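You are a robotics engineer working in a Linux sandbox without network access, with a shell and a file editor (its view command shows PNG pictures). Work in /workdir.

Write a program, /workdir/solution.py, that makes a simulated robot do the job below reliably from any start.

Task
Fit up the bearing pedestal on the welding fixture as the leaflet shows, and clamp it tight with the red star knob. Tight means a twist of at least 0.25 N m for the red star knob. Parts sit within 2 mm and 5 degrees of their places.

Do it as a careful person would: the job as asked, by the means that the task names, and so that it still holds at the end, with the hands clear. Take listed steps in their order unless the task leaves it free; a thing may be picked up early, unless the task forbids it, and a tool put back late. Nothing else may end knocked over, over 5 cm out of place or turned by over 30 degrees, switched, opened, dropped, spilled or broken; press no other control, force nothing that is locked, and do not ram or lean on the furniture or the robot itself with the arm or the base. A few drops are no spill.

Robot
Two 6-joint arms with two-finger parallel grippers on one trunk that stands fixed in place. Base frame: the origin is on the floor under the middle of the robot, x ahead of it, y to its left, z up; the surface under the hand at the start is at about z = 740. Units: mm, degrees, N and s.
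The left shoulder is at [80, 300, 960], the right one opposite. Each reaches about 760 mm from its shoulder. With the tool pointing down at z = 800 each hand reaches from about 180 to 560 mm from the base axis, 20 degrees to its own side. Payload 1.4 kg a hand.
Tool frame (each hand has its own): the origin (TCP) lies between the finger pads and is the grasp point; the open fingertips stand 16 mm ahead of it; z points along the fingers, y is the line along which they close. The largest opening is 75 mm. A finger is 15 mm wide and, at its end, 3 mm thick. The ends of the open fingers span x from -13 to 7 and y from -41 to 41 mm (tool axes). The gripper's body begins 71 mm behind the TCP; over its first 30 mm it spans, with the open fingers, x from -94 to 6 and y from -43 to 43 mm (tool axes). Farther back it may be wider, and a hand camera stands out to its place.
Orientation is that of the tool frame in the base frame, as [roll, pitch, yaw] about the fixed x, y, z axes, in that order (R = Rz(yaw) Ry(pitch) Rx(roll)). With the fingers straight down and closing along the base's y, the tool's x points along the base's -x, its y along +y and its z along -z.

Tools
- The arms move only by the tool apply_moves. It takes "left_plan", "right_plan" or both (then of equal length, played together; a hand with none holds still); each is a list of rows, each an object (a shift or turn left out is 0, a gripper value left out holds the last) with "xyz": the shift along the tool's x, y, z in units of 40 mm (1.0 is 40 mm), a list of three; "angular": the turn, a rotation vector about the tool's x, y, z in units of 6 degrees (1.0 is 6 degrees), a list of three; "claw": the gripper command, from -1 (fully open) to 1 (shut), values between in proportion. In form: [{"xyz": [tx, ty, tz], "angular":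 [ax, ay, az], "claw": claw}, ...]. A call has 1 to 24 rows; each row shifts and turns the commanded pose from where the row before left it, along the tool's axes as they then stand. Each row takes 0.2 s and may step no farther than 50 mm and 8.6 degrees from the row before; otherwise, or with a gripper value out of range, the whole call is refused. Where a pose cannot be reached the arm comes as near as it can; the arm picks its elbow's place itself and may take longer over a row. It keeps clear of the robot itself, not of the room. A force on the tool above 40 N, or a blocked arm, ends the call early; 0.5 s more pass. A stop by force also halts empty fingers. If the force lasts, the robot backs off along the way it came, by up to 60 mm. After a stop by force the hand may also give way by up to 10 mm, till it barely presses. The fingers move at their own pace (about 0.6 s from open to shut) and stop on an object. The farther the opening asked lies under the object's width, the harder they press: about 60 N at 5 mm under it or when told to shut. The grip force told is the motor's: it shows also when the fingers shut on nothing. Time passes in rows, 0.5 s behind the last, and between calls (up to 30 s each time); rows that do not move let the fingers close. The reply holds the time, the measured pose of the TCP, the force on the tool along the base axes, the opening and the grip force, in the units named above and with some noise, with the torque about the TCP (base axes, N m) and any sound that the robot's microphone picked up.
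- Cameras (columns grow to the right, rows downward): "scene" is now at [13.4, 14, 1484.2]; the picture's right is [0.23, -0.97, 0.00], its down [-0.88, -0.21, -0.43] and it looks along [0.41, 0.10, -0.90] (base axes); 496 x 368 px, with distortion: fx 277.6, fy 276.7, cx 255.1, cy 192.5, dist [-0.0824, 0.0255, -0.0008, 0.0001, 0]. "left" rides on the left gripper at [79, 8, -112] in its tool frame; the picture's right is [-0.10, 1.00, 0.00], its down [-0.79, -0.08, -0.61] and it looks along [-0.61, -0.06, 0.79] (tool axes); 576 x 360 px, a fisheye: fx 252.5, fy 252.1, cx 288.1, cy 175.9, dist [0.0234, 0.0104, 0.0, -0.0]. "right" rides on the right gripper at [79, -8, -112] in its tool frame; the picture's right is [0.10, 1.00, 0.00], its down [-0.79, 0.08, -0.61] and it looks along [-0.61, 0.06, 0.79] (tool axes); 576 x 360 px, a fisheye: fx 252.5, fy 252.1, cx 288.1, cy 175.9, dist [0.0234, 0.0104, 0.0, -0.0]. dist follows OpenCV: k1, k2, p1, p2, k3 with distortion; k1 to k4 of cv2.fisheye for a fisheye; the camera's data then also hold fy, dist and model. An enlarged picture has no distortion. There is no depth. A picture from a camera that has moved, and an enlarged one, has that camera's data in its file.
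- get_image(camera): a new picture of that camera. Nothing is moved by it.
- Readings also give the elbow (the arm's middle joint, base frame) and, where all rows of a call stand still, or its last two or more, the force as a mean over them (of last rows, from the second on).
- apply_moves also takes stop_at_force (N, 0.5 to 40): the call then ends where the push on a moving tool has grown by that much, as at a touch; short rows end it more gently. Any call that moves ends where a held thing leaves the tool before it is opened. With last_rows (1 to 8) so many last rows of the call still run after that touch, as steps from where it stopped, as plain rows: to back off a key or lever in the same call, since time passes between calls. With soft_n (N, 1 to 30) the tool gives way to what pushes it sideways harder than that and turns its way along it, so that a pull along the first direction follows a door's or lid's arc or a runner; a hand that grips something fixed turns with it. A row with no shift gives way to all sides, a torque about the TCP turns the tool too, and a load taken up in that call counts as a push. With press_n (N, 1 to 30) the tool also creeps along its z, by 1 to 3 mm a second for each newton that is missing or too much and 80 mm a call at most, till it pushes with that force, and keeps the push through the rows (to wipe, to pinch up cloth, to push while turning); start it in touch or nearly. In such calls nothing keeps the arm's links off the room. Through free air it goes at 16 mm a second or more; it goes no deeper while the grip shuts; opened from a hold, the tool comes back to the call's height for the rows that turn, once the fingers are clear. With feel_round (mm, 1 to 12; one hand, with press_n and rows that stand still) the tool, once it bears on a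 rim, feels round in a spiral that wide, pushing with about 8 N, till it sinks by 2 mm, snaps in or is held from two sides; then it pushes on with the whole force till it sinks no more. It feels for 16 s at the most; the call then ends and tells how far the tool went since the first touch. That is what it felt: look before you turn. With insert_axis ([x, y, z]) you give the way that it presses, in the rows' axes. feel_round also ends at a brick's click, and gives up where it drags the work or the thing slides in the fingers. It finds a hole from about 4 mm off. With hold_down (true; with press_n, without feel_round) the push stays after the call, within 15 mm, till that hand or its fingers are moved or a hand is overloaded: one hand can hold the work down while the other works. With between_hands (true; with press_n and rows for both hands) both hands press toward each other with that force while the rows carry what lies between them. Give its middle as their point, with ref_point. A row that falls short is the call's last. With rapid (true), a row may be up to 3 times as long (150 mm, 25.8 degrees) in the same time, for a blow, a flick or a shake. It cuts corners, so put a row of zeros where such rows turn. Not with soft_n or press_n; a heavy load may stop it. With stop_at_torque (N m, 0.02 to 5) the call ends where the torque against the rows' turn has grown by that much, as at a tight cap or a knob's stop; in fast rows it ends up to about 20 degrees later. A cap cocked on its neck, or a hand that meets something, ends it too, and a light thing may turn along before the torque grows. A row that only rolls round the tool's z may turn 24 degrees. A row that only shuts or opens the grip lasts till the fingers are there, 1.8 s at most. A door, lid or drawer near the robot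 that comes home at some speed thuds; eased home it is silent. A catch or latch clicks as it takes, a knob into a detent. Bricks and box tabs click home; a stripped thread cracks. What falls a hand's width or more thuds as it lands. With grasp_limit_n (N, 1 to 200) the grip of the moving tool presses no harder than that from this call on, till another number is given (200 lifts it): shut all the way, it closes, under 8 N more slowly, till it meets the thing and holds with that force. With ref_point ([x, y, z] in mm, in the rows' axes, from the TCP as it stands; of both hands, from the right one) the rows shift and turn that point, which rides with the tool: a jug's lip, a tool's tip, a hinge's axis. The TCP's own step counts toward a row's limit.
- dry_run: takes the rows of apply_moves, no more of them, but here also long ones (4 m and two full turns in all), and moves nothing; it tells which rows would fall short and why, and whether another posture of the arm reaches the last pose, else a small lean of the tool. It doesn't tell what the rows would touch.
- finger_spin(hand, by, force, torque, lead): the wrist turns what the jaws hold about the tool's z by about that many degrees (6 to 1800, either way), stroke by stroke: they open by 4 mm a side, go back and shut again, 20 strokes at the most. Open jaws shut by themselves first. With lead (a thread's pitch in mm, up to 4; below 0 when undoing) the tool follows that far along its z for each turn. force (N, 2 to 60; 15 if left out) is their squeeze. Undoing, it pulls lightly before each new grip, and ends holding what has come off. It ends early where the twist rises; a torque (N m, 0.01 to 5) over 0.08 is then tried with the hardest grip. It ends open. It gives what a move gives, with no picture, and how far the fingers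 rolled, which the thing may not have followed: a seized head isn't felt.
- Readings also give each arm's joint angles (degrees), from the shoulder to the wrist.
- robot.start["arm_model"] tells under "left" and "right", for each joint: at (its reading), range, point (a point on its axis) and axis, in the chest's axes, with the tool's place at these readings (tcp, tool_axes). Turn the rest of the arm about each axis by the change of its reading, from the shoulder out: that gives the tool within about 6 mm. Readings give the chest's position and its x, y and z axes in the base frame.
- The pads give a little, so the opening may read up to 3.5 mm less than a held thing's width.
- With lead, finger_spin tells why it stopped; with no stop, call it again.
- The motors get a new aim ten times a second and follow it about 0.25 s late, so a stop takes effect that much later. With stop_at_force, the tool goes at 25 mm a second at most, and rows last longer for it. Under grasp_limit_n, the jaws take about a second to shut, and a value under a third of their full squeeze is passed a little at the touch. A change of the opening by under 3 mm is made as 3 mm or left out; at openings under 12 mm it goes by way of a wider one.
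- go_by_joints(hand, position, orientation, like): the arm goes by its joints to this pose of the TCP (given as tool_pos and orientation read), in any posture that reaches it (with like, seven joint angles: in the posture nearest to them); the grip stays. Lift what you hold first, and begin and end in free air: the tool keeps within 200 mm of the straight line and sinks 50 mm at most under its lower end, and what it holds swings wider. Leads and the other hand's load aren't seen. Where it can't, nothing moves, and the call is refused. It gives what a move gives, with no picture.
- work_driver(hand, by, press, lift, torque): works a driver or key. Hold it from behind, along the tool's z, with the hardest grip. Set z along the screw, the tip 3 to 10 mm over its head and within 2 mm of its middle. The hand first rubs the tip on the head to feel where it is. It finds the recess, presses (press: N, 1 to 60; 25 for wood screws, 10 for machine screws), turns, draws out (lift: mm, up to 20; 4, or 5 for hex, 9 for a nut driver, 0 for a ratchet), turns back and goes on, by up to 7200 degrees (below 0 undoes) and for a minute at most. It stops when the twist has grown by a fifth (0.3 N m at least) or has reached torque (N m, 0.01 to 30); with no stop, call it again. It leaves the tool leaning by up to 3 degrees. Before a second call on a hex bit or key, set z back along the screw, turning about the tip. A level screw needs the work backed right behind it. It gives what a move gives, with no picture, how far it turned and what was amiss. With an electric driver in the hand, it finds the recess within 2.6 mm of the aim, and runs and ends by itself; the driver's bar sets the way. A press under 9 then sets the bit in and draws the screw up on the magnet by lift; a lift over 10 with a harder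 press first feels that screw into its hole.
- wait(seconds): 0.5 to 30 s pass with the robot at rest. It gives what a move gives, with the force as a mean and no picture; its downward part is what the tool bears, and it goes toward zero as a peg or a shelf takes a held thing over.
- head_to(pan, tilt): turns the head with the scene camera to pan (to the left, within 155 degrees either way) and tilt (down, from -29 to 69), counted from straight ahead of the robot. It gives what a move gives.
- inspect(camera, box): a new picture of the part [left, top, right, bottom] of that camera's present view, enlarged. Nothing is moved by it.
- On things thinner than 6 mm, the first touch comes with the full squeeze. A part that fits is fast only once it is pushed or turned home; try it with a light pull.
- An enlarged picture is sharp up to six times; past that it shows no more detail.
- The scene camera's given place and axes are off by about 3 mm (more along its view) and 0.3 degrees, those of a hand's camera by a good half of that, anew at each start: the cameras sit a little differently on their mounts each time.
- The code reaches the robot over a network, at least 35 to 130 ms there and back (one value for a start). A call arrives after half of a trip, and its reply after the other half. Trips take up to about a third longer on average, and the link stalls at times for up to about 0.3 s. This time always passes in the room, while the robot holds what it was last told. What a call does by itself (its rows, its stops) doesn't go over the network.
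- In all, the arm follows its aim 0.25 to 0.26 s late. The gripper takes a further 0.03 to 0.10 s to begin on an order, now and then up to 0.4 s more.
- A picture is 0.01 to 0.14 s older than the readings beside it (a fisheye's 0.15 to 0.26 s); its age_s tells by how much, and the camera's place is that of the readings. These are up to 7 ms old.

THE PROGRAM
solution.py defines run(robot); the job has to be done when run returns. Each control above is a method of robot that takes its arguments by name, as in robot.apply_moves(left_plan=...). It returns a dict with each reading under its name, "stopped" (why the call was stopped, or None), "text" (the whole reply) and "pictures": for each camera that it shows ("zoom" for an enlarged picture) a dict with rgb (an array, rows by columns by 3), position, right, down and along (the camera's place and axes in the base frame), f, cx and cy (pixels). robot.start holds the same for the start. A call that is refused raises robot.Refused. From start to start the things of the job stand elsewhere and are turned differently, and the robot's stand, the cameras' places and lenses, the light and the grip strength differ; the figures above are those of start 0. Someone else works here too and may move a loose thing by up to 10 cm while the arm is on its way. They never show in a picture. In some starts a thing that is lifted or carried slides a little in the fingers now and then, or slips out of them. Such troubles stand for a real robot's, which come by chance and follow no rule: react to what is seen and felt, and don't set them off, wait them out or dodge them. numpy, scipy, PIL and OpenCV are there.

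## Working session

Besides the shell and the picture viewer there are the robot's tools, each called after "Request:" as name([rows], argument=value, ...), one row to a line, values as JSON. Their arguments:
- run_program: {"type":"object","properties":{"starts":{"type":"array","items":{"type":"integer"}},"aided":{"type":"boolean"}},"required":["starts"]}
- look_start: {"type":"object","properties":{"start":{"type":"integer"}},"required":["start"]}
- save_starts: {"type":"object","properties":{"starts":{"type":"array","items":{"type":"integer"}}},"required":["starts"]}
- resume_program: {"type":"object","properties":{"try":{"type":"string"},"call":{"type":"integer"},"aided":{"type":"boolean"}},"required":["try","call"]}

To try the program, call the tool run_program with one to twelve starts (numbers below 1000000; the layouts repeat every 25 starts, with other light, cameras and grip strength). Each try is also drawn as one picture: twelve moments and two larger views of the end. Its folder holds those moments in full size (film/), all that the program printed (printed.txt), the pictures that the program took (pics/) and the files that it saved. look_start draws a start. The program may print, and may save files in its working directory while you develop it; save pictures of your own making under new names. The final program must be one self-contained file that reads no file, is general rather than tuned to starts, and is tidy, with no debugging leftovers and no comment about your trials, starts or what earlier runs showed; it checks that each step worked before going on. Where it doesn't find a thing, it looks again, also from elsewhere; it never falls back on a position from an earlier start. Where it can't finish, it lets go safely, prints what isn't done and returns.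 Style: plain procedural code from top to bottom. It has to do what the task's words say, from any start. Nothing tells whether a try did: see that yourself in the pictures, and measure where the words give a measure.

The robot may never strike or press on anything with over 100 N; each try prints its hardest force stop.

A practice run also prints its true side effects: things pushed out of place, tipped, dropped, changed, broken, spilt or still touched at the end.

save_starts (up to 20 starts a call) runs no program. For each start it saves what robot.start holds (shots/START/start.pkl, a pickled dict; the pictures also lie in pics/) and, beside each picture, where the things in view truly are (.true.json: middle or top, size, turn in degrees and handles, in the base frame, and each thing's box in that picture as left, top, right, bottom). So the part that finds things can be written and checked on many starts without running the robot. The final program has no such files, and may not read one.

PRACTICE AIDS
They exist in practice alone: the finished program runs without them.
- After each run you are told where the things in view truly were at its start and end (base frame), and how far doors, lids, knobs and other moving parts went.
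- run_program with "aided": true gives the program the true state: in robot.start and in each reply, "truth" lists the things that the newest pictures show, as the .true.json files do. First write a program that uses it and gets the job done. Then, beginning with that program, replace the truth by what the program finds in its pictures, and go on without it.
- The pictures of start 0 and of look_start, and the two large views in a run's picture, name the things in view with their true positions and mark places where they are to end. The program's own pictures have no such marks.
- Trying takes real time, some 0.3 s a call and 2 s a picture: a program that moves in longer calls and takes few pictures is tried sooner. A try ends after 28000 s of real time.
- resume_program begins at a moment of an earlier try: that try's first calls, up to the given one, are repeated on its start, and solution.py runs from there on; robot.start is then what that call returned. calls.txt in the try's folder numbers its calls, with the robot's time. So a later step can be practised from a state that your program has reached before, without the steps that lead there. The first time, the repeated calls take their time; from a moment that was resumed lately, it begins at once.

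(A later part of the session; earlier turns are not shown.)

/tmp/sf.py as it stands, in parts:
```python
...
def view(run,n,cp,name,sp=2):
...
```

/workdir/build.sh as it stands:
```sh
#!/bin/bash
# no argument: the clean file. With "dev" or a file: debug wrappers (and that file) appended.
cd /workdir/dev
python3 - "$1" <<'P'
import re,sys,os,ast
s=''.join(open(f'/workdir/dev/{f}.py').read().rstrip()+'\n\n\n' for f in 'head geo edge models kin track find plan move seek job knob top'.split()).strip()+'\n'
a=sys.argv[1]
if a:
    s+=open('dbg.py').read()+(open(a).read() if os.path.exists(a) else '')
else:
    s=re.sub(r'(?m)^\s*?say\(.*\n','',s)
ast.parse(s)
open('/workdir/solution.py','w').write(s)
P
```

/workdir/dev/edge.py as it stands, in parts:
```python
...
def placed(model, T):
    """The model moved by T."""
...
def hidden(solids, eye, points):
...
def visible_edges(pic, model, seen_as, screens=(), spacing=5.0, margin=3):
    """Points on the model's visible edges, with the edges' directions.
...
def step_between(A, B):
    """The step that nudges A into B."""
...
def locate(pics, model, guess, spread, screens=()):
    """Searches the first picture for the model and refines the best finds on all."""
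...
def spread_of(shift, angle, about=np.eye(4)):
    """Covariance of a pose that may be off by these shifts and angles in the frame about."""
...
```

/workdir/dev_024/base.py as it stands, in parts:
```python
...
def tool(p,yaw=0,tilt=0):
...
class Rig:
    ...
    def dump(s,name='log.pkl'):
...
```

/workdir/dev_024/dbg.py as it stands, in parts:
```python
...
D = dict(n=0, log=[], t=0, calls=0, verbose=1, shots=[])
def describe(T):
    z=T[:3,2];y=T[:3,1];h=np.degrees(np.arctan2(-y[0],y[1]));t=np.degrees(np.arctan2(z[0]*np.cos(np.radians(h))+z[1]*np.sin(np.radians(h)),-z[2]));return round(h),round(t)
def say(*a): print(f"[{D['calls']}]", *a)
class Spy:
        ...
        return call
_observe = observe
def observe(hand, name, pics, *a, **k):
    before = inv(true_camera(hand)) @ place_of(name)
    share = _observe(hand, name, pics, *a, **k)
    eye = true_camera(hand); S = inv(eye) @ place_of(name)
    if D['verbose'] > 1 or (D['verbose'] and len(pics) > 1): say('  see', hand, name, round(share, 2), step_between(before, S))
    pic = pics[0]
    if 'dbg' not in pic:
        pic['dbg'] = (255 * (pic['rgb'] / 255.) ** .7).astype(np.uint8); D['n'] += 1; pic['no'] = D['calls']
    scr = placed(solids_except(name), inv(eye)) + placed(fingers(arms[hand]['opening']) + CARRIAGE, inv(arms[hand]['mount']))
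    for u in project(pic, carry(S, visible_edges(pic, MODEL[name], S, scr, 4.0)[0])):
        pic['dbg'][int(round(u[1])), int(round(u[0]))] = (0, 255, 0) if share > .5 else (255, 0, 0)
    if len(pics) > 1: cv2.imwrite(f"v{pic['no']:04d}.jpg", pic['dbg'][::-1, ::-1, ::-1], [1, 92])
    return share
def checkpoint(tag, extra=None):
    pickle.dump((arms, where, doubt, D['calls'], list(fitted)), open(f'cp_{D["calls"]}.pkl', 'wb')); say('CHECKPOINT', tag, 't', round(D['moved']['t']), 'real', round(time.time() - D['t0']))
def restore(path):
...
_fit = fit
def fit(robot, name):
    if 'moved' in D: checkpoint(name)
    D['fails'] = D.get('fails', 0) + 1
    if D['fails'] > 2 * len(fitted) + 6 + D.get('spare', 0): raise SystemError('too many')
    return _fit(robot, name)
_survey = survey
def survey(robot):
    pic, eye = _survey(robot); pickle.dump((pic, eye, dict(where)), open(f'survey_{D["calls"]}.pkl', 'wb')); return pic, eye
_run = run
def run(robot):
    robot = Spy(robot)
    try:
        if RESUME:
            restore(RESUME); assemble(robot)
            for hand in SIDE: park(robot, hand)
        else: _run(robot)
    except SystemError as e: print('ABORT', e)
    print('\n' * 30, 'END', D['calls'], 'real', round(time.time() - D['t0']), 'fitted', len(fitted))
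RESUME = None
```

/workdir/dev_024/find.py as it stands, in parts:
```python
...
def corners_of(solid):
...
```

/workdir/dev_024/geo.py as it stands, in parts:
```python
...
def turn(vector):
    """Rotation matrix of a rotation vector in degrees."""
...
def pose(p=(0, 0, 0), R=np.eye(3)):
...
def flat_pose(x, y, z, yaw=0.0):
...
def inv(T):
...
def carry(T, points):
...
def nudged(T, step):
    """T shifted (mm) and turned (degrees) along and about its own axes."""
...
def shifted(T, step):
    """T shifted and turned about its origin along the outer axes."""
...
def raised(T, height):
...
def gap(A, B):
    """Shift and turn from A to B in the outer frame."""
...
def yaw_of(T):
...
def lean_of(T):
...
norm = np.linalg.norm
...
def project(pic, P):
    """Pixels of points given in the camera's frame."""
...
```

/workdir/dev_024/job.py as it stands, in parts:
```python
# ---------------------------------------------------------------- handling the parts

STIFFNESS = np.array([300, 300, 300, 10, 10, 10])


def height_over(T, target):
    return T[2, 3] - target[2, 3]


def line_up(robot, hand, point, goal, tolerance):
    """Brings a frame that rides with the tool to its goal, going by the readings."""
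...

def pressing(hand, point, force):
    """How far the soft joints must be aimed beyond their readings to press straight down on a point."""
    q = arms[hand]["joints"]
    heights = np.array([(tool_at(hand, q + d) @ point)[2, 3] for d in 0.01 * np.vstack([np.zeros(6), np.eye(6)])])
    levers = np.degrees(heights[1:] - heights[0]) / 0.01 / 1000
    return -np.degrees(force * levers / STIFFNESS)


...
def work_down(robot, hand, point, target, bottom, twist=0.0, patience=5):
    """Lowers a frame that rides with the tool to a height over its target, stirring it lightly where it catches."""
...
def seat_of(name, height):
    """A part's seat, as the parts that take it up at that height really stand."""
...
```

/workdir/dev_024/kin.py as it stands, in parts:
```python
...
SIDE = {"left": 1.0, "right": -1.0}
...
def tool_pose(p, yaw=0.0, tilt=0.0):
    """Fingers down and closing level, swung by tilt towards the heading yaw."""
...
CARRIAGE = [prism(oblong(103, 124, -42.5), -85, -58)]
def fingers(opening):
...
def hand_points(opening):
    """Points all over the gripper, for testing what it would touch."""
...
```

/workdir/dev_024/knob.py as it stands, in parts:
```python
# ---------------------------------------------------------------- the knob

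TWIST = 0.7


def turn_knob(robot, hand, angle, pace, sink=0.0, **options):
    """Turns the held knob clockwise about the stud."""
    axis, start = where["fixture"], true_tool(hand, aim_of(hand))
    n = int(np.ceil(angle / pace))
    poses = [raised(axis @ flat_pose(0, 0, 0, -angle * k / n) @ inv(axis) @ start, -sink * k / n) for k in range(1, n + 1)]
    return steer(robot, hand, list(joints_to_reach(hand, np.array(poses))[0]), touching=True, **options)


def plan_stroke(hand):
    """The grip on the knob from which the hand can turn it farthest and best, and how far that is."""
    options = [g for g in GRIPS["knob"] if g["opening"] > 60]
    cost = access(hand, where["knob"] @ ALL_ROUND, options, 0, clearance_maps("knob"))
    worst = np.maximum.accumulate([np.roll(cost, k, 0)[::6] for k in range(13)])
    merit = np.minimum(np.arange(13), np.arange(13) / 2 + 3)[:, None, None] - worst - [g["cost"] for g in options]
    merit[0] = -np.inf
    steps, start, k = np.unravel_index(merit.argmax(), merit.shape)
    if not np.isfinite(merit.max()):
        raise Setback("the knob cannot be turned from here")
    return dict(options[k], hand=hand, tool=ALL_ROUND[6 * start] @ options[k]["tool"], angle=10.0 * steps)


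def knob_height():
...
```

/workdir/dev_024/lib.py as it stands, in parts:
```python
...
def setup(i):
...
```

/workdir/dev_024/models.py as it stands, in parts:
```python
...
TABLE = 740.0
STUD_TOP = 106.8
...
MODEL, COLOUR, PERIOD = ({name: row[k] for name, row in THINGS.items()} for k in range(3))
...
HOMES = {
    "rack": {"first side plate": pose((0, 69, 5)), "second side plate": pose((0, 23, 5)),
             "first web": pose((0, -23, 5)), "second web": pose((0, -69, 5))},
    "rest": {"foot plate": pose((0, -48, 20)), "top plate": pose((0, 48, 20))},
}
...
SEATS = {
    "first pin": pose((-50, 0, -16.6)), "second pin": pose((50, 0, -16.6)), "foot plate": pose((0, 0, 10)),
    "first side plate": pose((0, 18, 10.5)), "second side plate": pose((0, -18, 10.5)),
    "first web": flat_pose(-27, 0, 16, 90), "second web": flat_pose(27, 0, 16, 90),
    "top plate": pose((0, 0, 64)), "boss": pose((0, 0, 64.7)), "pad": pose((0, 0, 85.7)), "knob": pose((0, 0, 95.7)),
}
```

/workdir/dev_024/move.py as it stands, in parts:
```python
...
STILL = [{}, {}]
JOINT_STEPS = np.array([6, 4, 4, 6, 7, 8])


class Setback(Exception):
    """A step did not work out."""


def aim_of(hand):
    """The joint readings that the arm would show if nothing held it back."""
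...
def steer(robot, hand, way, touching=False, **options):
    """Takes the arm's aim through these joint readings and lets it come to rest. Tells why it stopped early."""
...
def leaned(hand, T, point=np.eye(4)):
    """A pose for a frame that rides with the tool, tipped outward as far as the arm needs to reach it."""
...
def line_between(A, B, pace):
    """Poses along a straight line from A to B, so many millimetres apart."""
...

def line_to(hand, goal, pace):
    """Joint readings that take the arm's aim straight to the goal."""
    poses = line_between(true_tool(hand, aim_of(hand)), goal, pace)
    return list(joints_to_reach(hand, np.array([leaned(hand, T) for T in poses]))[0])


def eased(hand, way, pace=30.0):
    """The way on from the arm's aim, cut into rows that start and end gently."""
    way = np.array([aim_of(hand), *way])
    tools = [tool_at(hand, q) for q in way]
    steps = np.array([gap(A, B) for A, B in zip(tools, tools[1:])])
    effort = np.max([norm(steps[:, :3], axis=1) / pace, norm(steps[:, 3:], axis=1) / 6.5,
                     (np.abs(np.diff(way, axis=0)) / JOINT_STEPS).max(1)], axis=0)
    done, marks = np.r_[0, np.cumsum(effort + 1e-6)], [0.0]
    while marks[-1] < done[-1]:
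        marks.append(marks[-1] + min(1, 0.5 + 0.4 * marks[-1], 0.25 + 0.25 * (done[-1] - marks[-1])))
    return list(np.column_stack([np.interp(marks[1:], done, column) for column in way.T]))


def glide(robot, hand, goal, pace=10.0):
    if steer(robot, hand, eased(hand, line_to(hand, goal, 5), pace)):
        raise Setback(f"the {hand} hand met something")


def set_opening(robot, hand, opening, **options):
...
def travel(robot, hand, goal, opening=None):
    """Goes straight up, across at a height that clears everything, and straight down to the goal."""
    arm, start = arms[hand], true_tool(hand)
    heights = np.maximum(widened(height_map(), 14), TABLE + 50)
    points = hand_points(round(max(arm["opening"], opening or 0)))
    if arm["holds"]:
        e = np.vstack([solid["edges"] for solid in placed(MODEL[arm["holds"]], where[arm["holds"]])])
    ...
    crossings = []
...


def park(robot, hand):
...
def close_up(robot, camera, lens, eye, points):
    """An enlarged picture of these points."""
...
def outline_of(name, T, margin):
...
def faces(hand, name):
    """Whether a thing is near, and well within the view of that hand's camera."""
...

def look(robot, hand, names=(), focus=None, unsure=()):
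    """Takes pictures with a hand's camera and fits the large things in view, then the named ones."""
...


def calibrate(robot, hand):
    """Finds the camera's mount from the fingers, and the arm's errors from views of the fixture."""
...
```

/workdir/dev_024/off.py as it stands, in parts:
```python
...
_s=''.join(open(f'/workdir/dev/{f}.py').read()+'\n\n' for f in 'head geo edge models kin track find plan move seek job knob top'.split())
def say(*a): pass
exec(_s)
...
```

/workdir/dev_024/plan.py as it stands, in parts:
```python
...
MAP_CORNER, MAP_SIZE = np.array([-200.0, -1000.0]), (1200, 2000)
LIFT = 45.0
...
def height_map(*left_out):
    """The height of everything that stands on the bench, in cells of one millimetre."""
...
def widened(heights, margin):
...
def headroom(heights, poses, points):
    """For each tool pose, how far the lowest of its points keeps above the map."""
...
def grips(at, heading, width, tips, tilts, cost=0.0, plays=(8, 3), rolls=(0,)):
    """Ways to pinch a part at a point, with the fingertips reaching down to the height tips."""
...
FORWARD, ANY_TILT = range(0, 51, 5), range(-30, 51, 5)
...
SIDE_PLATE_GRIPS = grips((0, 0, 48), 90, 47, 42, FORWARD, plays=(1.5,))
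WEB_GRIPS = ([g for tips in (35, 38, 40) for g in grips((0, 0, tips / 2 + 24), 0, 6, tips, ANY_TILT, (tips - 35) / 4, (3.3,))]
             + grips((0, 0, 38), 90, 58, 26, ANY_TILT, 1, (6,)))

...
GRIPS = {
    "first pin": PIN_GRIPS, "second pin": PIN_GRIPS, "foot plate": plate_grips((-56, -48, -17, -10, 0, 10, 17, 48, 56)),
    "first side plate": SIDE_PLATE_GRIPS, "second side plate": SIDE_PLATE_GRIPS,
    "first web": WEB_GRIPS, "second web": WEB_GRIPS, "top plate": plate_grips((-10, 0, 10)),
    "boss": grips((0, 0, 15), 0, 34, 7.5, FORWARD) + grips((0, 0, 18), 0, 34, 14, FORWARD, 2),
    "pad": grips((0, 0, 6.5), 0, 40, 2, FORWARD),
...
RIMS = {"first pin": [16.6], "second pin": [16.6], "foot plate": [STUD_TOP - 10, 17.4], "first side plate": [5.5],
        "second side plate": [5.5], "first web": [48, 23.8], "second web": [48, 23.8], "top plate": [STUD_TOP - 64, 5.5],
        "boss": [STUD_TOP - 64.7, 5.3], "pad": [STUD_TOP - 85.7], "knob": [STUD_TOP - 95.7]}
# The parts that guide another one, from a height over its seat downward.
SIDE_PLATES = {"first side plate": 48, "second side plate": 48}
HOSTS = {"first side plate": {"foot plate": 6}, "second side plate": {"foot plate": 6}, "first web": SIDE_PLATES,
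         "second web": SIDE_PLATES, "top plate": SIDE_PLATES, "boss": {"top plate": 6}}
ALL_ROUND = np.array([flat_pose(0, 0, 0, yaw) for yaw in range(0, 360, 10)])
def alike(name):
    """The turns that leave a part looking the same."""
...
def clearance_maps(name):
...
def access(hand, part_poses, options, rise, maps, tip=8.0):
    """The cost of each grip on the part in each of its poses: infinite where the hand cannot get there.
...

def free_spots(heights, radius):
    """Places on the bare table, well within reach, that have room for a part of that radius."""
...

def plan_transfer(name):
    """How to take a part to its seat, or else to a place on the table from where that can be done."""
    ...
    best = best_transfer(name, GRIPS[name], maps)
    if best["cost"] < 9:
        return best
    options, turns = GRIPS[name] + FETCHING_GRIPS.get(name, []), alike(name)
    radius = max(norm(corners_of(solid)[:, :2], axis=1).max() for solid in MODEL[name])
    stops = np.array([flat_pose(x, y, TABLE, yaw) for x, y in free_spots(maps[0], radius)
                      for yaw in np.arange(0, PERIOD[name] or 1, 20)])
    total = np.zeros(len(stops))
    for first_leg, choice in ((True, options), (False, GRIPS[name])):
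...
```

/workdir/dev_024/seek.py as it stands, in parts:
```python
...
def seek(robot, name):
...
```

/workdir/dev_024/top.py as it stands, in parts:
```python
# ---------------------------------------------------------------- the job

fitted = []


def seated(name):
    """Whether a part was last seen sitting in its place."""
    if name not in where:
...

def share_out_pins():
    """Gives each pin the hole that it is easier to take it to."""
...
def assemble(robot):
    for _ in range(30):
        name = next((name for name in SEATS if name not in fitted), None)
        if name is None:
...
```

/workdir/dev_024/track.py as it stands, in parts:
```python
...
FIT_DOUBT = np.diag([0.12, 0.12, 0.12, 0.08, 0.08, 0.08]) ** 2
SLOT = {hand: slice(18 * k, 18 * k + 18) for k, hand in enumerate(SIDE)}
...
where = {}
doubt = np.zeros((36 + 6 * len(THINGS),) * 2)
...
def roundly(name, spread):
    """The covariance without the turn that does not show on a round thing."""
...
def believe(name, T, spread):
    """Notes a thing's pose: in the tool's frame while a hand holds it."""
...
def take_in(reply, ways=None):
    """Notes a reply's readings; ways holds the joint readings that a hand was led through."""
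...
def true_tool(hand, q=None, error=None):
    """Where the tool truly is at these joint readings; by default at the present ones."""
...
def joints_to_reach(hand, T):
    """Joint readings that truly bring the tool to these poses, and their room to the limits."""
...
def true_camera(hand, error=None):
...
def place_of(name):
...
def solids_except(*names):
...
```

```bash
cd /workdir/dev; python3 - <<'P'
# ---- models
s=open('models.py').read()
s=s.replace('"top plate": pose((0, 0, 64)), "boss": pose((0, 0, 64.7)), "pad": pose((0, 0, 85.7)), "knob": pose((0, 0, 95.7)),','"top plate": pose((0, 0, 64)), "boss": pose((0, 0, 65.4)), "pad": pose((0, 0, 86.5)), "knob": pose((0, 0, 96.4)),')
open('models.py','w').write(s)
s=open('plan.py').read()
s=s.replace('"boss": [STUD_TOP - 64.7, 5.3], "pad": [STUD_TOP - 85.7], "knob": [STUD_TOP - 95.7]}','"boss": [STUD_TOP - 65.4, 5.3], "pad": [STUD_TOP - 86.5], "knob": [STUD_TOP - 96.4]}')
s=s.replace('ANY_TILT, (tips - 35) / 4, (3.3,))]','ANY_TILT, 3 + (tips - 35) / 4, (3.3,))]').replace('grips((0, 0, 38), 90, 58, 26, ANY_TILT, 1, (6,)))','grips((0, 0, 38), 90, 58, 26, ANY_TILT, 0, (6,)))')
open('plan.py','w').write(s)

# ---- track
s=open('track.py').read()
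a=s.index('def observe')
s=s[:a]+'''def screens_for(name, eye):
    """Everything that may hide a thing, in the frame of a camera."""
    hands = [solid for hand, arm in arms.items() if not arm["parked"]
             for solid in placed(fingers(arm["opening"]) + CARRIAGE, true_tool(hand))]
    return placed(solids_except(name) + hands, inv(eye))


def shown(hand, name, eye, screens):
    """The part of a thing's edges that a hand's camera would see from there."""
    seen_as = inv(eye) @ place_of(name)
    free, whole = (len(visible_edges(arms[hand]["lens"], MODEL[name], seen_as, s, margin=m)[0])
                   for s, m in ((screens, 3), ((), -1000)))
    return free / max(whole, 1)


def observe(hand, name, pics, upset=None):
    """Fits a thing in a hand camera's pictures and updates the filter. Tells whether it is there; None if hidden.

    upset is the covariance of a move that the thing may have made since it was last seen."""
    arm, eye = arms[hand], true_camera(hand)
    guess, screens = inv(eye) @ place_of(name), screens_for(name, eye)
    if shown(hand, name, eye, screens) < 0.15:
        return None
    H = np.zeros((6, len(doubt)))
    H[:, SLOT[name]] = np.eye(6)
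    if arm["holds"] != name:
        H[:, SLOT[hand]] = np.transpose([100 * step_between(guess, inv(true_camera(hand, arm["error"] + d)) @ where[name])
                                         for d in 0.01 * np.eye(18)])
    spread, moved = H @ doubt @ H.T + FIT_DOUBT, np.zeros((6, 6))
    seen_as, info, share = locate(pics, MODEL[name], guess, spread, screens)
    for scale, fair in ((1, 1.0), (4, 0.68)):
        if upset is not None and share < fair:
            again = locate(pics, MODEL[name], guess, spread + scale * roundly(name, upset), screens)
            if again[2] > share + 0.02 * scale:
                (seen_as, info, share), moved = again, scale * roundly(name, upset)
    say('  see', hand, name, round(share, 2), step_between(guess, seen_as), 'UP' * int(moved.any()), hush=len(pics) < 2)
    if share < 0.5:
        return False
    spread += moved
    doubt[SLOT[name], SLOT[name]] += moved
    gain = doubt @ H.T @ np.linalg.inv(spread)
    change = gain @ step_between(guess, seen_as)
    doubt[:] -= gain @ (spread - np.linalg.inv(np.linalg.inv(spread) + info)) @ gain.T
    for other in arms:
        arms[other]["error"] += change[SLOT[other]]
    for other in where:
        where[other] = nudged(where[other], change[SLOT[other]])
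    return True
'''
open('track.py','w').write(s)

# ---- move
s=open('move.py').read()
a=s.index('def look('); b=s.index('def calibrate')
s=s[:a]+'''def look(robot, hand, upsets=None, focus=None):
    """Takes pictures with a hand's camera and fits the large things in view, then those named in upsets.

    Each name comes with the way in which the thing may have moved. Tells for each whether it is there."""
    arm = arms[hand]
    for _ in range(2):
        pics = [robot.get_image(camera=hand)["pictures"][hand]]
        found = [observe(hand, name, pics) for name in ("fixture", "rack") if name in where and faces(hand, name)]
        if any(found) or False not in found:
            break
        take_in(robot.wait(seconds=0.5))
    if not upsets:
        return {}
    if focus is None:
        focus = np.vstack([outline_of(name, place_of(name), 10) for name in upsets])
    pics.insert(0, close_up(robot, hand, arm["lens"], true_camera(hand), focus))
    if arm["holds"] in upsets:
        name = arm["holds"]
        doubt[SLOT[name], SLOT[name]] += roundly(name, spread_of(0.2, (0.3, 0.7, 0.3), inv(where[name])))
    return {name: observe(hand, name, pics, upset) for name, upset in upsets.items()}


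def sliding(name):
    """How a held part may have moved: slid down, and swung about the line between the fingers."""
    return spread_of((0.7, 0.7, 4), 1.0) + spread_of(1.0, (1, 5, 1), inv(where[name]))


def viewpoints(hand, name):
    """Tool poses over a thing from which the hand's camera shows most of it, from several sides."""
    x, y, _ = where[name][:3, 3]
    heading = np.degrees(np.arctan2(y - 300 * SIDE[hand], x - 60))
    heights, views = widened(height_map(), 20), []
    for swing in (0, -45, 45):
        tools = np.array([leaned(hand, tool_pose((x, y, where[name][2, 3] + rise), heading + swing, 5))
                          for rise in range(70, 171, 20)])
        usable = (headroom(heights, tools, hand_points(75)) > 10) & (joints_to_reach(hand, tools)[1] > 1)
        for k, T in enumerate(tools[usable]):
            eye = T @ arms[hand]["mount"]
            views.append((shown(hand, name, eye, placed(solids_except(name), inv(eye))) - 0.05 * k, swing, T))
    best = {swing: T for _, swing, T in sorted(views, key=lambda view: view[0])}
    return list(best.values())


def make_out(robot, hand, name, upset):
    """Looks at a thing that is not held, if need be from other sides. Forgets it if it is not there."""
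    if look(robot, hand, {name: upset})[name]:
        return
    for T in viewpoints(hand, name):
        travel(robot, hand, T)
        if look(robot, hand, {name: upset})[name]:
            return
    del where[name]
    raise Setback(f"the {name} is not where it was")


'''+s[b:]
s=s.replace('''JOINT_STEPS = np.array([6, 4, 4, 6, 7, 8])
''','''JOINT_STEPS = np.array([6, 4, 4, 6, 7, 8])
# Ways in which a thing may have moved unseen: along what it stands on, anyhow, and over the edge of its tabs.
SHOVED = spread_of((3, 3, 0.1), (0.1, 0.1, 3))
UNSETTLED = spread_of(2.0, 3.0)
LEANING = spread_of(0.1, (6, 0.1, 0.1), pose((0, 0, 5.5)))
''')
a=s.index('def line_to'); b=s.index('def eased')
s=s[:a]+'''def line_to(hand, goals, pace):
    """Joint readings that take the arm's aim straight to each goal in turn."""
    corners = [true_tool(hand, aim_of(hand)), *goals]
    poses = [leaned(hand, T) for A, B in zip(corners, corners[1:]) for T in line_between(A, B, pace)]
    return list(joints_to_reach(hand, np.array(poses))[0])


'''+s[b:]
s=s.replace('line_to(hand, goal, 5)','line_to(hand, [goal], 5)')
open('move.py','w').write(s)

# ---- job
s=open('job.py').read()
keep=lambda a,b: s[s.index('def '+a):s.index('def '+b)]
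open('job.py','w').write('''# ---------------------------------------------------------------- handling the parts

# How far the arm gives, unseen by its readings, for each newton that presses on the tool.
GIVE = 0.12


'''+keep('height_over','pressing')+'''def work_down(robot, hand, point, target, rim, bottom, pecks=()):
    """Lowers a frame that rides with the tool past a rim to a height over its target. Tells whether it got there.

    Where it catches, it is lifted and tried again a little to the side, once for each number in pecks."""
    arm, pecks, idle, way = arms[hand], list(pecks), 0, []
    lead = gap(true_tool(hand) @ point, true_tool(hand, aim_of(hand)) @ point)
    height, aimed_at, limit = height_over(true_tool(hand) @ point, target), target, 5.0

    def tool_for(level):
        return shifted(leaned(hand, raised(aimed_at, level), point), lead) @ inv(point)

    for _ in range(40):
        level = max(height - (6 if height > rim - 3 or idle else 10), bottom - 0.5 - 2 * idle)
        if steer(robot, hand, line_to(hand, [*way, tool_for(level)], 2.5), touching=True):
            raise Setback(f"the {hand} hand was stopped on its way down")
        now, push, way = true_tool(hand) @ point, arm["force"][2], []
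        before, height = height, height_over(now, target) + GIVE * max(push, 0)
        idle = idle + 1 if height > before - 1.5 else 0
        caught = push > limit or idle > 2
        miss = gap(now, leaned(hand, raised(aimed_at, height_over(now, target)), point))
        say('    down', round(height, 1), 'done' if height < bottom + (2.5 if caught or idle else 1.2) else f'stuck {int(caught)}', 'miss', miss[[0, 1, 5]], 'lead', lead[:3], 'F', arm['force'])
        if height < bottom + (2.5 if caught or idle else 1.2):
            return True
        if caught and not pecks:
            break
        if caught:
            way.append(tool_for(height + 9))
        lead = (lead + np.r_[0.7 * miss[:2], 0 if caught else 0.8 * (level - height), 0.5 * miss[3:]]).clip(-7, 7)
        if caught:
            k, idle, limit = pecks.pop(0), 0, limit + 1.5
            aimed_at = pose(0.65 * np.sqrt(k) * np.array([np.cos(2.4 * k), np.sin(2.4 * k), 0])) @ target
            way.append(tool_for(height + 9))
    return False


def take_hold(robot, name, plan):
    hand, arm = plan["hand"], arms[plan["hand"]]
    set_opening(robot, hand, 0)
    say('gripped', name, arm['opening'], gap(true_tool(hand), where[name] @ plan["tool"]))
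    if not 0.6 * plan["width"] < arm["opening"] < plan["width"] + 3:
        raise Setback(f"the fingers missed the {name}")
    held = inv(true_tool(hand)) @ where[name]
    arm.update(holds=name, grip=dict(plan, width=arm["opening"]))
    believe(name, held, spread_of(1.5, (1.5, 3, 1.5), inv(held)))


def let_go(robot, hand):
    arm, name = arms[hand], arms[hand]["holds"]
    steer(robot, hand, [arm["joints"]])
    T = place_of(name)
    set_opening(robot, hand, arm["grip"]["opening"])
    arm["holds"] = None
    believe(name, T, spread_of(0.7, 1.0))


def check_grip(robot, hand, others=None, focus=None):
    """Looks at how a part lies in the hand, and at other things."""
    name = arms[hand]["holds"]
    found = look(robot, hand, {**(others or {}), name: sliding(name)}, focus)
    if found[name] is False and not look(robot, hand, {name: sliding(name)})[name]:
        raise Setback(f"the {name} does not show in the hand")


def pick(robot, name, plan):
    hand, grip = plan["hand"], plan["tool"]
    play = (plan["opening"] - plan["width"]) / 2
    top = np.vstack([corners_of(solid) for solid in MODEL[name]])[:, 2].max() - plan["tips"]
    park(robot, "left" if hand == "right" else "right")
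    travel(robot, hand, raised(where[name] @ grip, LIFT), plan["opening"])
    make_out(robot, hand, name, SHOVED)
    travel(robot, hand, raised(where[name] @ grip, top + 14))
    for attempt in range(3):
        if look(robot, hand, {name: SHOVED})[name] is False:
            raise Setback(f"the {name} has moved")
        work_down(robot, hand, np.eye(4), where[name] @ grip, top, top + 4)
        if work_down(robot, hand, np.eye(4), where[name] @ grip, top, 0, range(2 * attempt, 2 * attempt + 2)):
            break
        glide(robot, hand, raised(where[name] @ grip, top + 14))
    else:
        raise Setback(f"the fingers did not get round the {name}")
    if play > 4:
        line_up(robot, hand, np.eye(4), where[name] @ grip, 2.0)
    take_hold(robot, name, plan)
    glide(robot, hand, raised(true_tool(hand), LIFT), 6)
    check_grip(robot, hand)


def misfit(name):
    """How far a part is from its seat: sideways, in height, and in degrees."""
    miss = inv(where["fixture"] @ SEATS[name]) @ place_of(name)
    askew = abs((yaw_of(miss) + 90) % 180 - 90) if PERIOD[name] == 180 else 0.0
    return np.array([norm(miss[:2, 3]), abs(miss[2, 3]), max(lean_of(miss), askew)])


def seated(name):
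    return name in where and (misfit(name) < (4.5, 2.5, 4.5)).all()


'''+keep('seat_of','let_go')+'''def sight(robot, name, plan, rim):
    """Looks at a held part over a rim on the way to its seat, and tells its pose in that seat."""
    focus = np.vstack([outline_of(name, T, 8) for T in (place_of(name), raised(seat_of(name, rim), rim - 5))])
    hosts = {host: LEANING if host in SIDE_PLATES else None for host in HOSTS.get(name, {})}
    check_grip(robot, plan["hand"], {"fixture": None, **hosts}, focus)
    for host in hosts:
        if host in SIDE_PLATES and name == "first web" and not seated(host):
            raise Setback(f"the {host} leans")
    target = seat_of(name, rim) @ inv(where["fixture"] @ SEATS[name]) @ plan["target"]
    say('  over', name, rim, gap(place_of(name), raised(target, rim)))
    return target


def come_over(robot, name, plan, rim):
    """Brings a held part down to just over a rim, and tells its pose in its seat."""
    target = sight(robot, name, plan, rim)
    if height_over(place_of(name), target) < rim + 7:
        return target
    work_down(robot, plan["hand"], where[name], target, rim, rim + 4.5)
    return sight(robot, name, plan, rim)


def withdraw(robot, hand):
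    """Lets go, rises, and looks at how the part stands."""
    name = arms[hand]["holds"]
    let_go(robot, hand)
    glide(robot, hand, raised(true_tool(hand), LIFT), 5)
    make_out(robot, hand, name, UNSETTLED + LEANING * (name in SIDE_PLATES))


def put_in(robot, name, plan):
    hand, rims = plan["hand"], RIMS[name]
    travel(robot, hand, raised(plan["target"], rims[0] + 16) @ inv(where[name]))
    for rim, bottom in zip(rims, [r + 4.5 for r in rims[1:]] + [0]):
        for attempt in range(6):
            target = come_over(robot, name, plan, rim)
            if work_down(robot, hand, where[name], target, rim, bottom, range(3 * attempt, 3 * attempt + 3)):
                if bottom > 0:
                    break
                check_grip(robot, hand, {"fixture": None})
                if height_over(place_of(name), target) < 3:
                    break
            glide(robot, hand, raised(true_tool(hand), 13), 5)
        else:
            raise Setback(f"the {name} would not go in")
    withdraw(robot, hand)


def put_down(robot, hand, target):
    """Sets a held part on the table, on the rest, or into its slot in the rack."""
    name = arms[hand]["holds"]
    slot = 14.0 if name in HOMES["rack"] else 0.0
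    travel(robot, hand, raised(target, slot + 18) @ inv(where[name]))
    check_grip(robot, hand)
    work_down(robot, hand, where[name], target, slot, slot + 5)
    work_down(robot, hand, where[name], target, slot, -1.5, range(12 if slot else 0))
    withdraw(robot, hand)
''')

# ---- knob
s=open('knob.py').read()
turn_knob=s[s.index('def turn_knob'):s.index('def plan_stroke')]
open('knob.py','w').write('''# ---------------------------------------------------------------- the knob

# The twist to tighten to, in N m as read: the task's 0.25 with room for the friction in the readings.
TWIST = 0.7


'''+turn_knob+'''def knob_height(hand):
    return height_over(place_of("knob"), where["fixture"] @ SEATS["knob"]) + GIVE * arms[hand]["force"][2]


def holds_fast(robot, hand):
    """Tries the knob with a light pull."""
    low = knob_height(hand)
    for _ in range(8):
        steer(robot, hand, line_to(hand, [raised(true_tool(hand, aim_of(hand)), 3)], 3), touching=True)
        say('  pull', round(low, 1), round(knob_height(hand), 1), arms[hand]['force'])
        if knob_height(hand) > low + 5:
            return False
        if arms[hand]["force"][2] < -10:
            break
    return True


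def start_knob(robot, plan):
    """Sets the knob on the stud and turns it till the thread has taken."""
    hand, rim = plan["hand"], RIMS["knob"][0]
    for _ in range(5):
        travel(robot, hand, raised(plan["target"], rim + 16) @ inv(where["knob"]))
        target = come_over(robot, "knob", plan, rim)
        work_down(robot, hand, where["knob"], target, rim, rim - 6)
        say('  on stud', knob_height(hand), gap(place_of("knob"), target))
        turn_knob(robot, hand, 60, 4, 1.0)
        if holds_fast(robot, hand):
            return
    raise Setback("the knob's thread would not take")


def plan_stroke(hands):
    """The grip on the knob from which one of these hands can turn it farthest and best, and how far that is."""
    options, maps = [g for g in GRIPS["knob"] if g["opening"] > 60], clearance_maps("knob")
    cost = np.array([access(hand, where["knob"] @ ALL_ROUND, options, 0, maps) for hand in hands])
    worst = np.maximum.accumulate([np.roll(cost, k, 1)[:, ::6] for k in range(13)])
    merit = np.minimum(np.arange(13), np.arange(13) / 2 + 3)[:, None, None, None] - worst - [g["cost"] for g in options]
    merit[0] = -np.inf
    if not np.isfinite(merit.max()):
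        raise Setback("the knob cannot be turned")
    steps, h, start, k = np.unravel_index(merit.argmax(), merit.shape)
    return dict(options[k], hand=hands[h], tool=ALL_ROUND[6 * start] @ options[k]["tool"], angle=10.0 * steps)


def tighten(robot, hand):
    """Turns on in small steps. Tells whether the knob holds against a firm twist and lags behind the aim."""
    firm = 0
    for _ in range(12):
        turn_knob(robot, hand, 3, 1)
        lag = gap(true_tool(hand, aim_of(hand)), true_tool(hand))[5]
        say('    twist', arms[hand]['torque'], 'lag', round(lag, 1))
        firm = firm + 1 if arms[hand]["torque"][2] > TWIST and lag > 2.5 else 0
        if firm == 2:
            return True
    return False


def screw_down(robot):
    """Turns the knob, stroke by stroke, till it is tight."""
    plan = plan_stroke(list(SIDE))
    hand = plan["hand"]
    park(robot, "left" if hand == "right" else "right")
    travel(robot, hand, raised(where["knob"] @ plan["tool"], 30), plan["opening"])
    for stroke in range(60):
        if stroke % 2 == 0 and not look(robot, hand, {"fixture": None, "knob": spread_of((0.1, 0.1, 1), (0.1, 0.1, 8))})["knob"]:
            raise Setback("the knob does not show on the stud")
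        glide(robot, hand, where["knob"] @ plan["tool"])
        line_up(robot, hand, np.eye(4), where["knob"] @ plan["tool"], 1.5)
        say('  stroke', stroke, hand, 'h', round(misfit("knob")[1], 2), describe(true_tool(hand)), plan['angle'])
        height, before = where["knob"][2, 3], yaw_of(where["knob"])
        take_hold(robot, "knob", plan)
        stopped = turn_knob(robot, hand, plan["angle"], 5, plan["angle"] / 240, stop_at_torque=0.35)
        if stopped and tighten(robot, hand):
            withdraw(robot, hand)
            return
        let_go(robot, hand)
        yaw = yaw_of(where["knob"])
        T = flat_pose(*where["fixture"][:2, 3], height - (before - yaw) % 360 / 240, yaw)
        believe("knob", T, spread_of((0.3, 0.3, 0.5), (0.3, 0.3, 2)))
        plan = plan_stroke([hand])
    raise Setback("the knob would not come tight")
''')

# ---- plan: somewhere to set a held part down
s=open('plan.py').read()
s+='''

def resting_place(hand):
    """Where a hand can set down what it holds: a plate's own place in its holder, or else the bare table."""
    name = arms[hand]["holds"]
    maps = clearance_maps(name)
    homes = [where[holder] @ HOMES[holder][name] for holder in HOMES if name in HOMES[holder] and holder in where]
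    grip = dict(arms[hand]["grip"], tool=inv(where[name]))
    for places in (homes, [] if name in HOMES["rack"] else stops_for(name, maps[0])):
        if len(places):
            poses = (np.array(places)[:, None] @ alike(name)).reshape(-1, 4, 4)
            cost = access(hand, poses, [grip], 20, maps)[:, 0]
            if np.isfinite(cost.min()):
                return poses[cost.argmin()]
    return None
'''
a=s.index('def free_spots'); b=s.index('def plan_transfer')
s=s[:a]+'''def stops_for(name, heights):
    """Poses on the bare table, well within reach, where there is room for a part."""
    radius = max(norm(corners_of(solid)[:, :2], axis=1).max() for solid in MODEL[name])
    room = cv2.distanceTransform((heights <= TABLE).astype(np.uint8), cv2.DIST_L2, 5)
    return np.array([flat_pose(x, y, TABLE, yaw) for x in range(260, 561, 30) for y in range(-300, 301, 30)
                     if room[int(x - MAP_CORNER[0]), int(y - MAP_CORNER[1])] > radius + 15
                     for yaw in np.arange(0, PERIOD[name] or 1, 20)])


'''+s[b:]
s=s.replace('''    radius = max(norm(corners_of(solid)[:, :2], axis=1).max() for solid in MODEL[name])
    stops = np.array([flat_pose(x, y, TABLE, yaw) for x, y in free_spots(maps[0], radius)
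                      for yaw in np.arange(0, PERIOD[name] or 1, 20)])
''','''    stops = stops_for(name, maps[0])
''')
s=s.replace('''    if best["cost"] < 9:
''','''    if best["cost"] < 9 or name in HOMES["rack"]:
''')
open('plan.py','w').write(s)

# ---- top
s=open('top.py').read()
share=s[s.index('def share_out_pins'):s.index('def fit(')]
open('top.py','w').write('''# ---------------------------------------------------------------- the job

STEPS = [*SEATS, "tightening"]
fitted = []


'''+share+'''def fit(robot, name):
    """Takes a part to its place, or a step nearer to it. Tells whether it is in its place."""
    if name == "tightening":
        screw_down(robot)
        say('SEATED?', name, misfit("knob"))
        return True
    if name not in where:
        seek(robot, name)
    plan = plan_transfer(name)
    if not np.isfinite(plan["cost"]):
        raise Setback(f"the {name} cannot be reached")
    say('PLAN', name, plan['hand'], describe(where[name] @ plan['tool']), describe(plan['target'] @ plan['tool']), round(plan['cost'], 1), plan['tips'], plan['opening'], plan['direct'], where[name][:3, 3])
    pick(robot, name, plan)
    if not plan["direct"]:
        put_down(robot, plan["hand"], plan["target"])
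        return False
    if name == "knob":
        start_knob(robot, plan)
        withdraw(robot, plan["hand"])
        return True
    put_in(robot, name, plan)
    say('SEATED?', name, misfit(name), (inv(where["fixture"] @ SEATS[name]) @ where[name])[:3, 3])
    if not seated(name):
        raise Setback(f"the {name} does not sit right")
    return True


def free_hands(robot):
    """After a setback: sets down what is still held, and lifts the hands clear."""
    for hand, arm in arms.items():
        name = arm["holds"]
        if name and arm["opening"] < arm["grip"]["width"] - 3:
            print(f"The {name} has slipped out of the fingers.")
            arm["holds"] = None
            del where[name]
        elif name in fitted:
            withdraw(robot, hand)
        elif name:
            target = resting_place(hand)
            if target is None:
                raise Setback("still holding")
            put_down(robot, hand, target)
        elif not arm["parked"]:
            set_opening(robot, hand, min(arm["opening"] + 4, 75))
            glide(robot, hand, raised(true_tool(hand), LIFT), 6)


def assemble(robot):
    for _ in range(32):
        if "first web" not in fitted:
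            fitted[:] = [name for name in fitted if name not in SIDE_PLATES or seated(name)]
        name = next((name for name in STEPS if name not in fitted), None)
        if name is None:
            return
        try:
            if fit(robot, name):
                fitted.append(name)
        except Setback as setback:
            print(f"Trying again: {setback}.")
            free_hands(robot)


'''+s[s.index('def run'):].replace('name in SEATS if','name in STEPS if'))

# ---- dbg
d=open('dbg.py').read()
d=d.replace('''def say(*a): print(f"[{D['calls']}]", *a)''','''def say(*a, hush=False):
    if not hush: print(f"[{D['calls']}]", *a)''')
a=d.index('_observe = observe'); b=d.index('def checkpoint')
d=d[:a]+'''_observe = observe
def observe(hand, name, pics, upset=None):
    if len(pics) > 1:
        D['log'].append(dict(call=D['calls'], hand=hand, name=name, upset=upset, where=dict(where), doubt=doubt.astype(np.float32),
            arms={h: {k: (v.copy() if hasattr(v, 'copy') else v) for k, v in a.items() if k != 'lens'} for h, a in arms.items()},
            pic=(pics[0]['position'], pics[0]['f'], pics[0]['cx'])))
    found = _observe(hand, name, pics, upset)
    if found is None: say('  hidden', name, hush=len(pics) < 2)
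    if len(pics) > 1:
        pic, eye = pics[0], true_camera(hand); S = inv(eye) @ place_of(name)
        if 'dbg' not in pic: pic['dbg'] = (255 * (pic['rgb'] / 255.) ** .7).astype(np.uint8); pic['no'] = D['calls']
        for u in project(pic, carry(S, visible_edges(pic, MODEL[name], S, screens_for(name, eye), 4.0)[0])):
            pic['dbg'][int(round(u[1])), int(round(u[0]))] = (0, 255, 0) if found else (255, 0, 0)
        cv2.imwrite(f"v{pic['no']:04d}.jpg", pic['dbg'][::-1, ::-1, ::-1], [1, 92])
    return found
'''+d[b:]
d=d.replace('''    print('\\n' * 30,''','''    finally: pickle.dump(D['log'], open('looks.pkl', 'wb'))
    print(('.' * 99 + '\\n') * 30,''')
d=d.replace("if D['fails'] > 2 * len(fitted) + 6 + D.get('spare', 0): raise SystemError('too many')","if D['fails'] > len(fitted) + 7 + D.get('spare', 0): raise SystemError('too many')")
open('dbg.py','w').write(d)
o=open('off.py').read().replace('def say(*a): pass','def say(*a,**k): pass'); open('off.py','w').write(o)
P
cd /workdir; ./build.sh dev; cat > /tmp/t.py <<'P'
exec(open('/workdir/dev/lib.py').read());import time
for i in map(int,sys.argv[1:]):
    setup(i);out='';t0=time.time()
    for n in SEATS:
        if n not in where: out+=n+' ?; ';continue
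        for k in range(2):
            p=plan_transfer(n)
            if not np.isfinite(p['cost']): out+=n+' FAIL; ';break
            out+=f"{''.join(w[0] for w in n.split()) if ' ' in n else n}:{p['hand'][0]}{describe(p['tool'])[1]}/{p['cost']:.0f}{'F' if p['width']==6 else ''}{'' if p['direct'] else '>>'} "
            if p['direct']: break
            where[n]=p['target']
        where[n]=where['fixture']@SEATS[n]
    print(i,where['fixture'][:2,3],round(time.time()-t0),out)
P
(python3 /tmp/t.py 0 1 2 3 4 5 6 7 8 9 > /tmp/o1 2>&1 &  python3 /tmp/t.py 10 11 12 13 14 15 16 17 18 19 > /tmp/o2 2>&1; wait); cat /tmp/o1 /tmp/o2
```

```text
0 [470.  40.] 1 fp:l5/1 sp:r30/1 fp:l30/4 fsp:r30/1 ssp:r25/1 fw:r35/3 sw:r25/1 tp:l20/1 boss:l20/1 pad:l15/1 knob:l20/1 
1 [470. -10.] 1 fp:l35/2 sp:r30/1 fp:l30/4 fsp:r25/1 ssp:r20/1 fw:r30/3 sw:r20/1 tp:l25/1 boss:l20/1 pad:l25/1 knob:l25/1 
2 [520. -10.] 2 fp:r45/3 sp:r30/1 fp:l50/4 fsp:r30/1 ssp:r25/1 fw:r45/4 sw:r35/2 tp:l40/2 boss:l30/1 pad:l30/2 knob FAIL; 
3 [470. -10.] 1 fp:r20/3 sp:r10/1 fp:l30/4 fsp:r25/1 ssp:r20/1 fw:r30/3 sw:r20/1 tp:l25/1 boss:l20/1 pad:r20/1 knob:l20/1 
4 [470. -60.] 3 fp:r15/1 sp:r30/1 fp:l30/4 fsp:r20/1 ssp:r20/1 fw:r20/1 sw:r20/1 tp:l30/2 boss:l30/1 pad:l30/5>> pad:r20/1 knob:r20/1 
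5 [ 470. -260.] 1 fp:r10/1 sp:r10/1 fp:r15/3 fsp:r25/1 ssp:r20/1 fw:r15/1 sw:r10/1 tp:r20/1 boss:r30/1 pad:r25/1 knob:r20/1 
6 [570. -60.] 3 fp:l35/2 sp:r35/1 fp:l50/9 fsp:r35/2 ssp:r30/1 fw:r35/7F sw:r30/6F tp:l30/3>> tp:r50/10 boss:r35/2 pad:r35/2 knob:r40/2 
7 [520. -10.] 1 fp:l30/1 sp:r30/1 fp:l30/4 fsp:r35/2 ssp:r25/1 fw:r45/4 sw:r35/2 tp:l25/7 boss:l30/1 pad:l30/1 knob:r30/2 
8 [520.  40.] 1 fp:l30/1 sp:r30/1 fp:l-20/3 fsp:r40/2 ssp:r30/2 fw:r50/5 sw:r45/3 tp:l30/2 boss:l25/1 pad:l25/1 knob:l25/1 
9 [ 520. -110.] 2 fp:l35/1 sp:r35/2 fp:l45/5 fsp:r25/1 ssp:r20/1 fw:r30/3 sw:r25/1 tp:l35/4>> tp:r30/4 boss:r20/1 pad:r20/1 knob:r25/1 
10 [520. -60.] 1 fp:l30/3 sp:r35/2 fp:r50/4 fsp:r25/1 ssp:r20/1 fw:r35/4 sw:r30/2 tp:l45/3 boss:r25/1 pad:r25/1 knob:r25/1 
11 [ 470. -110.] 1 fp:r40/4 sp:r10/1 fp:r30/4 fsp:r20/1 ssp:r15/1 fw:r20/1 sw:r15/1 tp:l40/3 boss:r20/1 pad:r25/1 knob:r15/1 
12 [ 470. -260.] 1 fp:r10/1 sp:r10/1 fp:r15/3 fsp:r25/1 ssp:r20/1 fw:r15/1 sw:r10/1 tp:r40/3 boss:r15/1 pad:r15/1 knob:r25/1 
13 [470.  40.] 1 fp:l40/4 sp:l40/2 fp:l20/4 fsp:r30/1 ssp:r25/1 fw:r35/3 sw:r25/1 tp:l15/1 boss:l20/1 pad:l20/1 knob:l20/1 
14 [470. -10.] 1 fp:l10/1 sp:r10/1 fp:l30/4 fsp:r25/1 ssp:r20/1 fw:r30/3 sw:r20/1 tp:l25/1 boss:l25/1 pad:l20/1 knob:l25/1 
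15 [520. -60.] 1 fp:r45/3 sp:r30/1 fp:l50/4 fsp:r25/1 ssp:r20/1 fw:r35/4 sw:r30/2 tp:l40/4 boss:r25/1 pad:r25/1 knob:r25/1 
16 [470. -60.] 1 fp:r15/1 sp:r5/1 fp:l50/4 fsp:r25/1 ssp:r20/1 fw:r20/1 sw:r20/1 tp:l30/2 boss:r20/1 pad:r25/1 knob:r20/1 
17 [ 520. -110.] 1 fp:r15/2 sp:r10/1 fp:l50/4 fsp:r35/2 ssp:r25/1 fw:r30/3 sw:r25/1 tp:l50/4 boss:l40/2 pad:r20/1 knob:r25/1 
18 [ 470. -110.] 1 fp:r15/1 sp:r10/1 fp:l30/4 fsp:r20/1 ssp:r15/1 fw:r20/1 sw:r15/1 tp:l40/3 boss:l35/2 pad:r15/1 knob:r20/1 
19 [ 470. -110.] 1 fp:r15/2 sp:r10/1 fp:l50/4 fsp:r20/1 ssp:r15/1 fw:r20/1 sw:r15/1 tp:l40/2 boss:r15/1 pad:r15/1 knob:r15/1 
```

```bash
cd /workdir/dev; python3 - <<'P'
s=open('move.py').read()
s=s.replace('''    arm, start = arms[hand], true_tool(hand)
    heights = np.maximum''','''    arm, start = arms[hand], true_tool(hand)
    if opening is None and norm(gap(start, goal)[[0, 1, 3, 4, 5]]) < 12:
        return glide(robot, hand, goal)
    heights = np.maximum''')
open('move.py','w').write(s)
s=open('job.py').read()
s=s.replace('''    if play > 4:
        line_up(robot, hand, np.eye(4), where[name] @ grip, 2.0)''','''    line_up(robot, hand, np.eye(4), where[name] @ grip, 2.0)''').replace('''    play = (plan["opening"] - plan["width"]) / 2
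''','')
open('job.py','w').write(s)
P
cd /workdir; ./build.sh dev; cat > dev/names.py <<'P'
import ast,builtins,sys
t=ast.parse(open('/workdir/solution.py').read())
defined=set(dir(builtins));used={}
for n in ast.walk(t):
    if isinstance(n,(ast.FunctionDef,ast.ClassDef)): defined.add(n.name)
    if isinstance(n,ast.arg): defined.add(n.arg)
    if isinstance(n,ast.alias): defined.add((n.asname or n.name).split('.')[0])
    if isinstance(n,ast.ExceptHandler) and n.name: defined.add(n.name)
    if isinstance(n,ast.Name):
        if isinstance(n.ctx,ast.Load): used[n.id]=n.lineno
        else: defined.add(n.id)
print('undefined',[u for u in used if u not in defined])
top=[n.name for n in t.body if isinstance(n,ast.FunctionDef)]+[x.id for n in t.body if isinstance(n,ast.Assign) for a in n.targets for x in ast.walk(a) if isinstance(x,ast.Name)]
print('unused',[n for n in top if n not in used])
P
python3 dev/names.py
```

```text
undefined []
unused []
```

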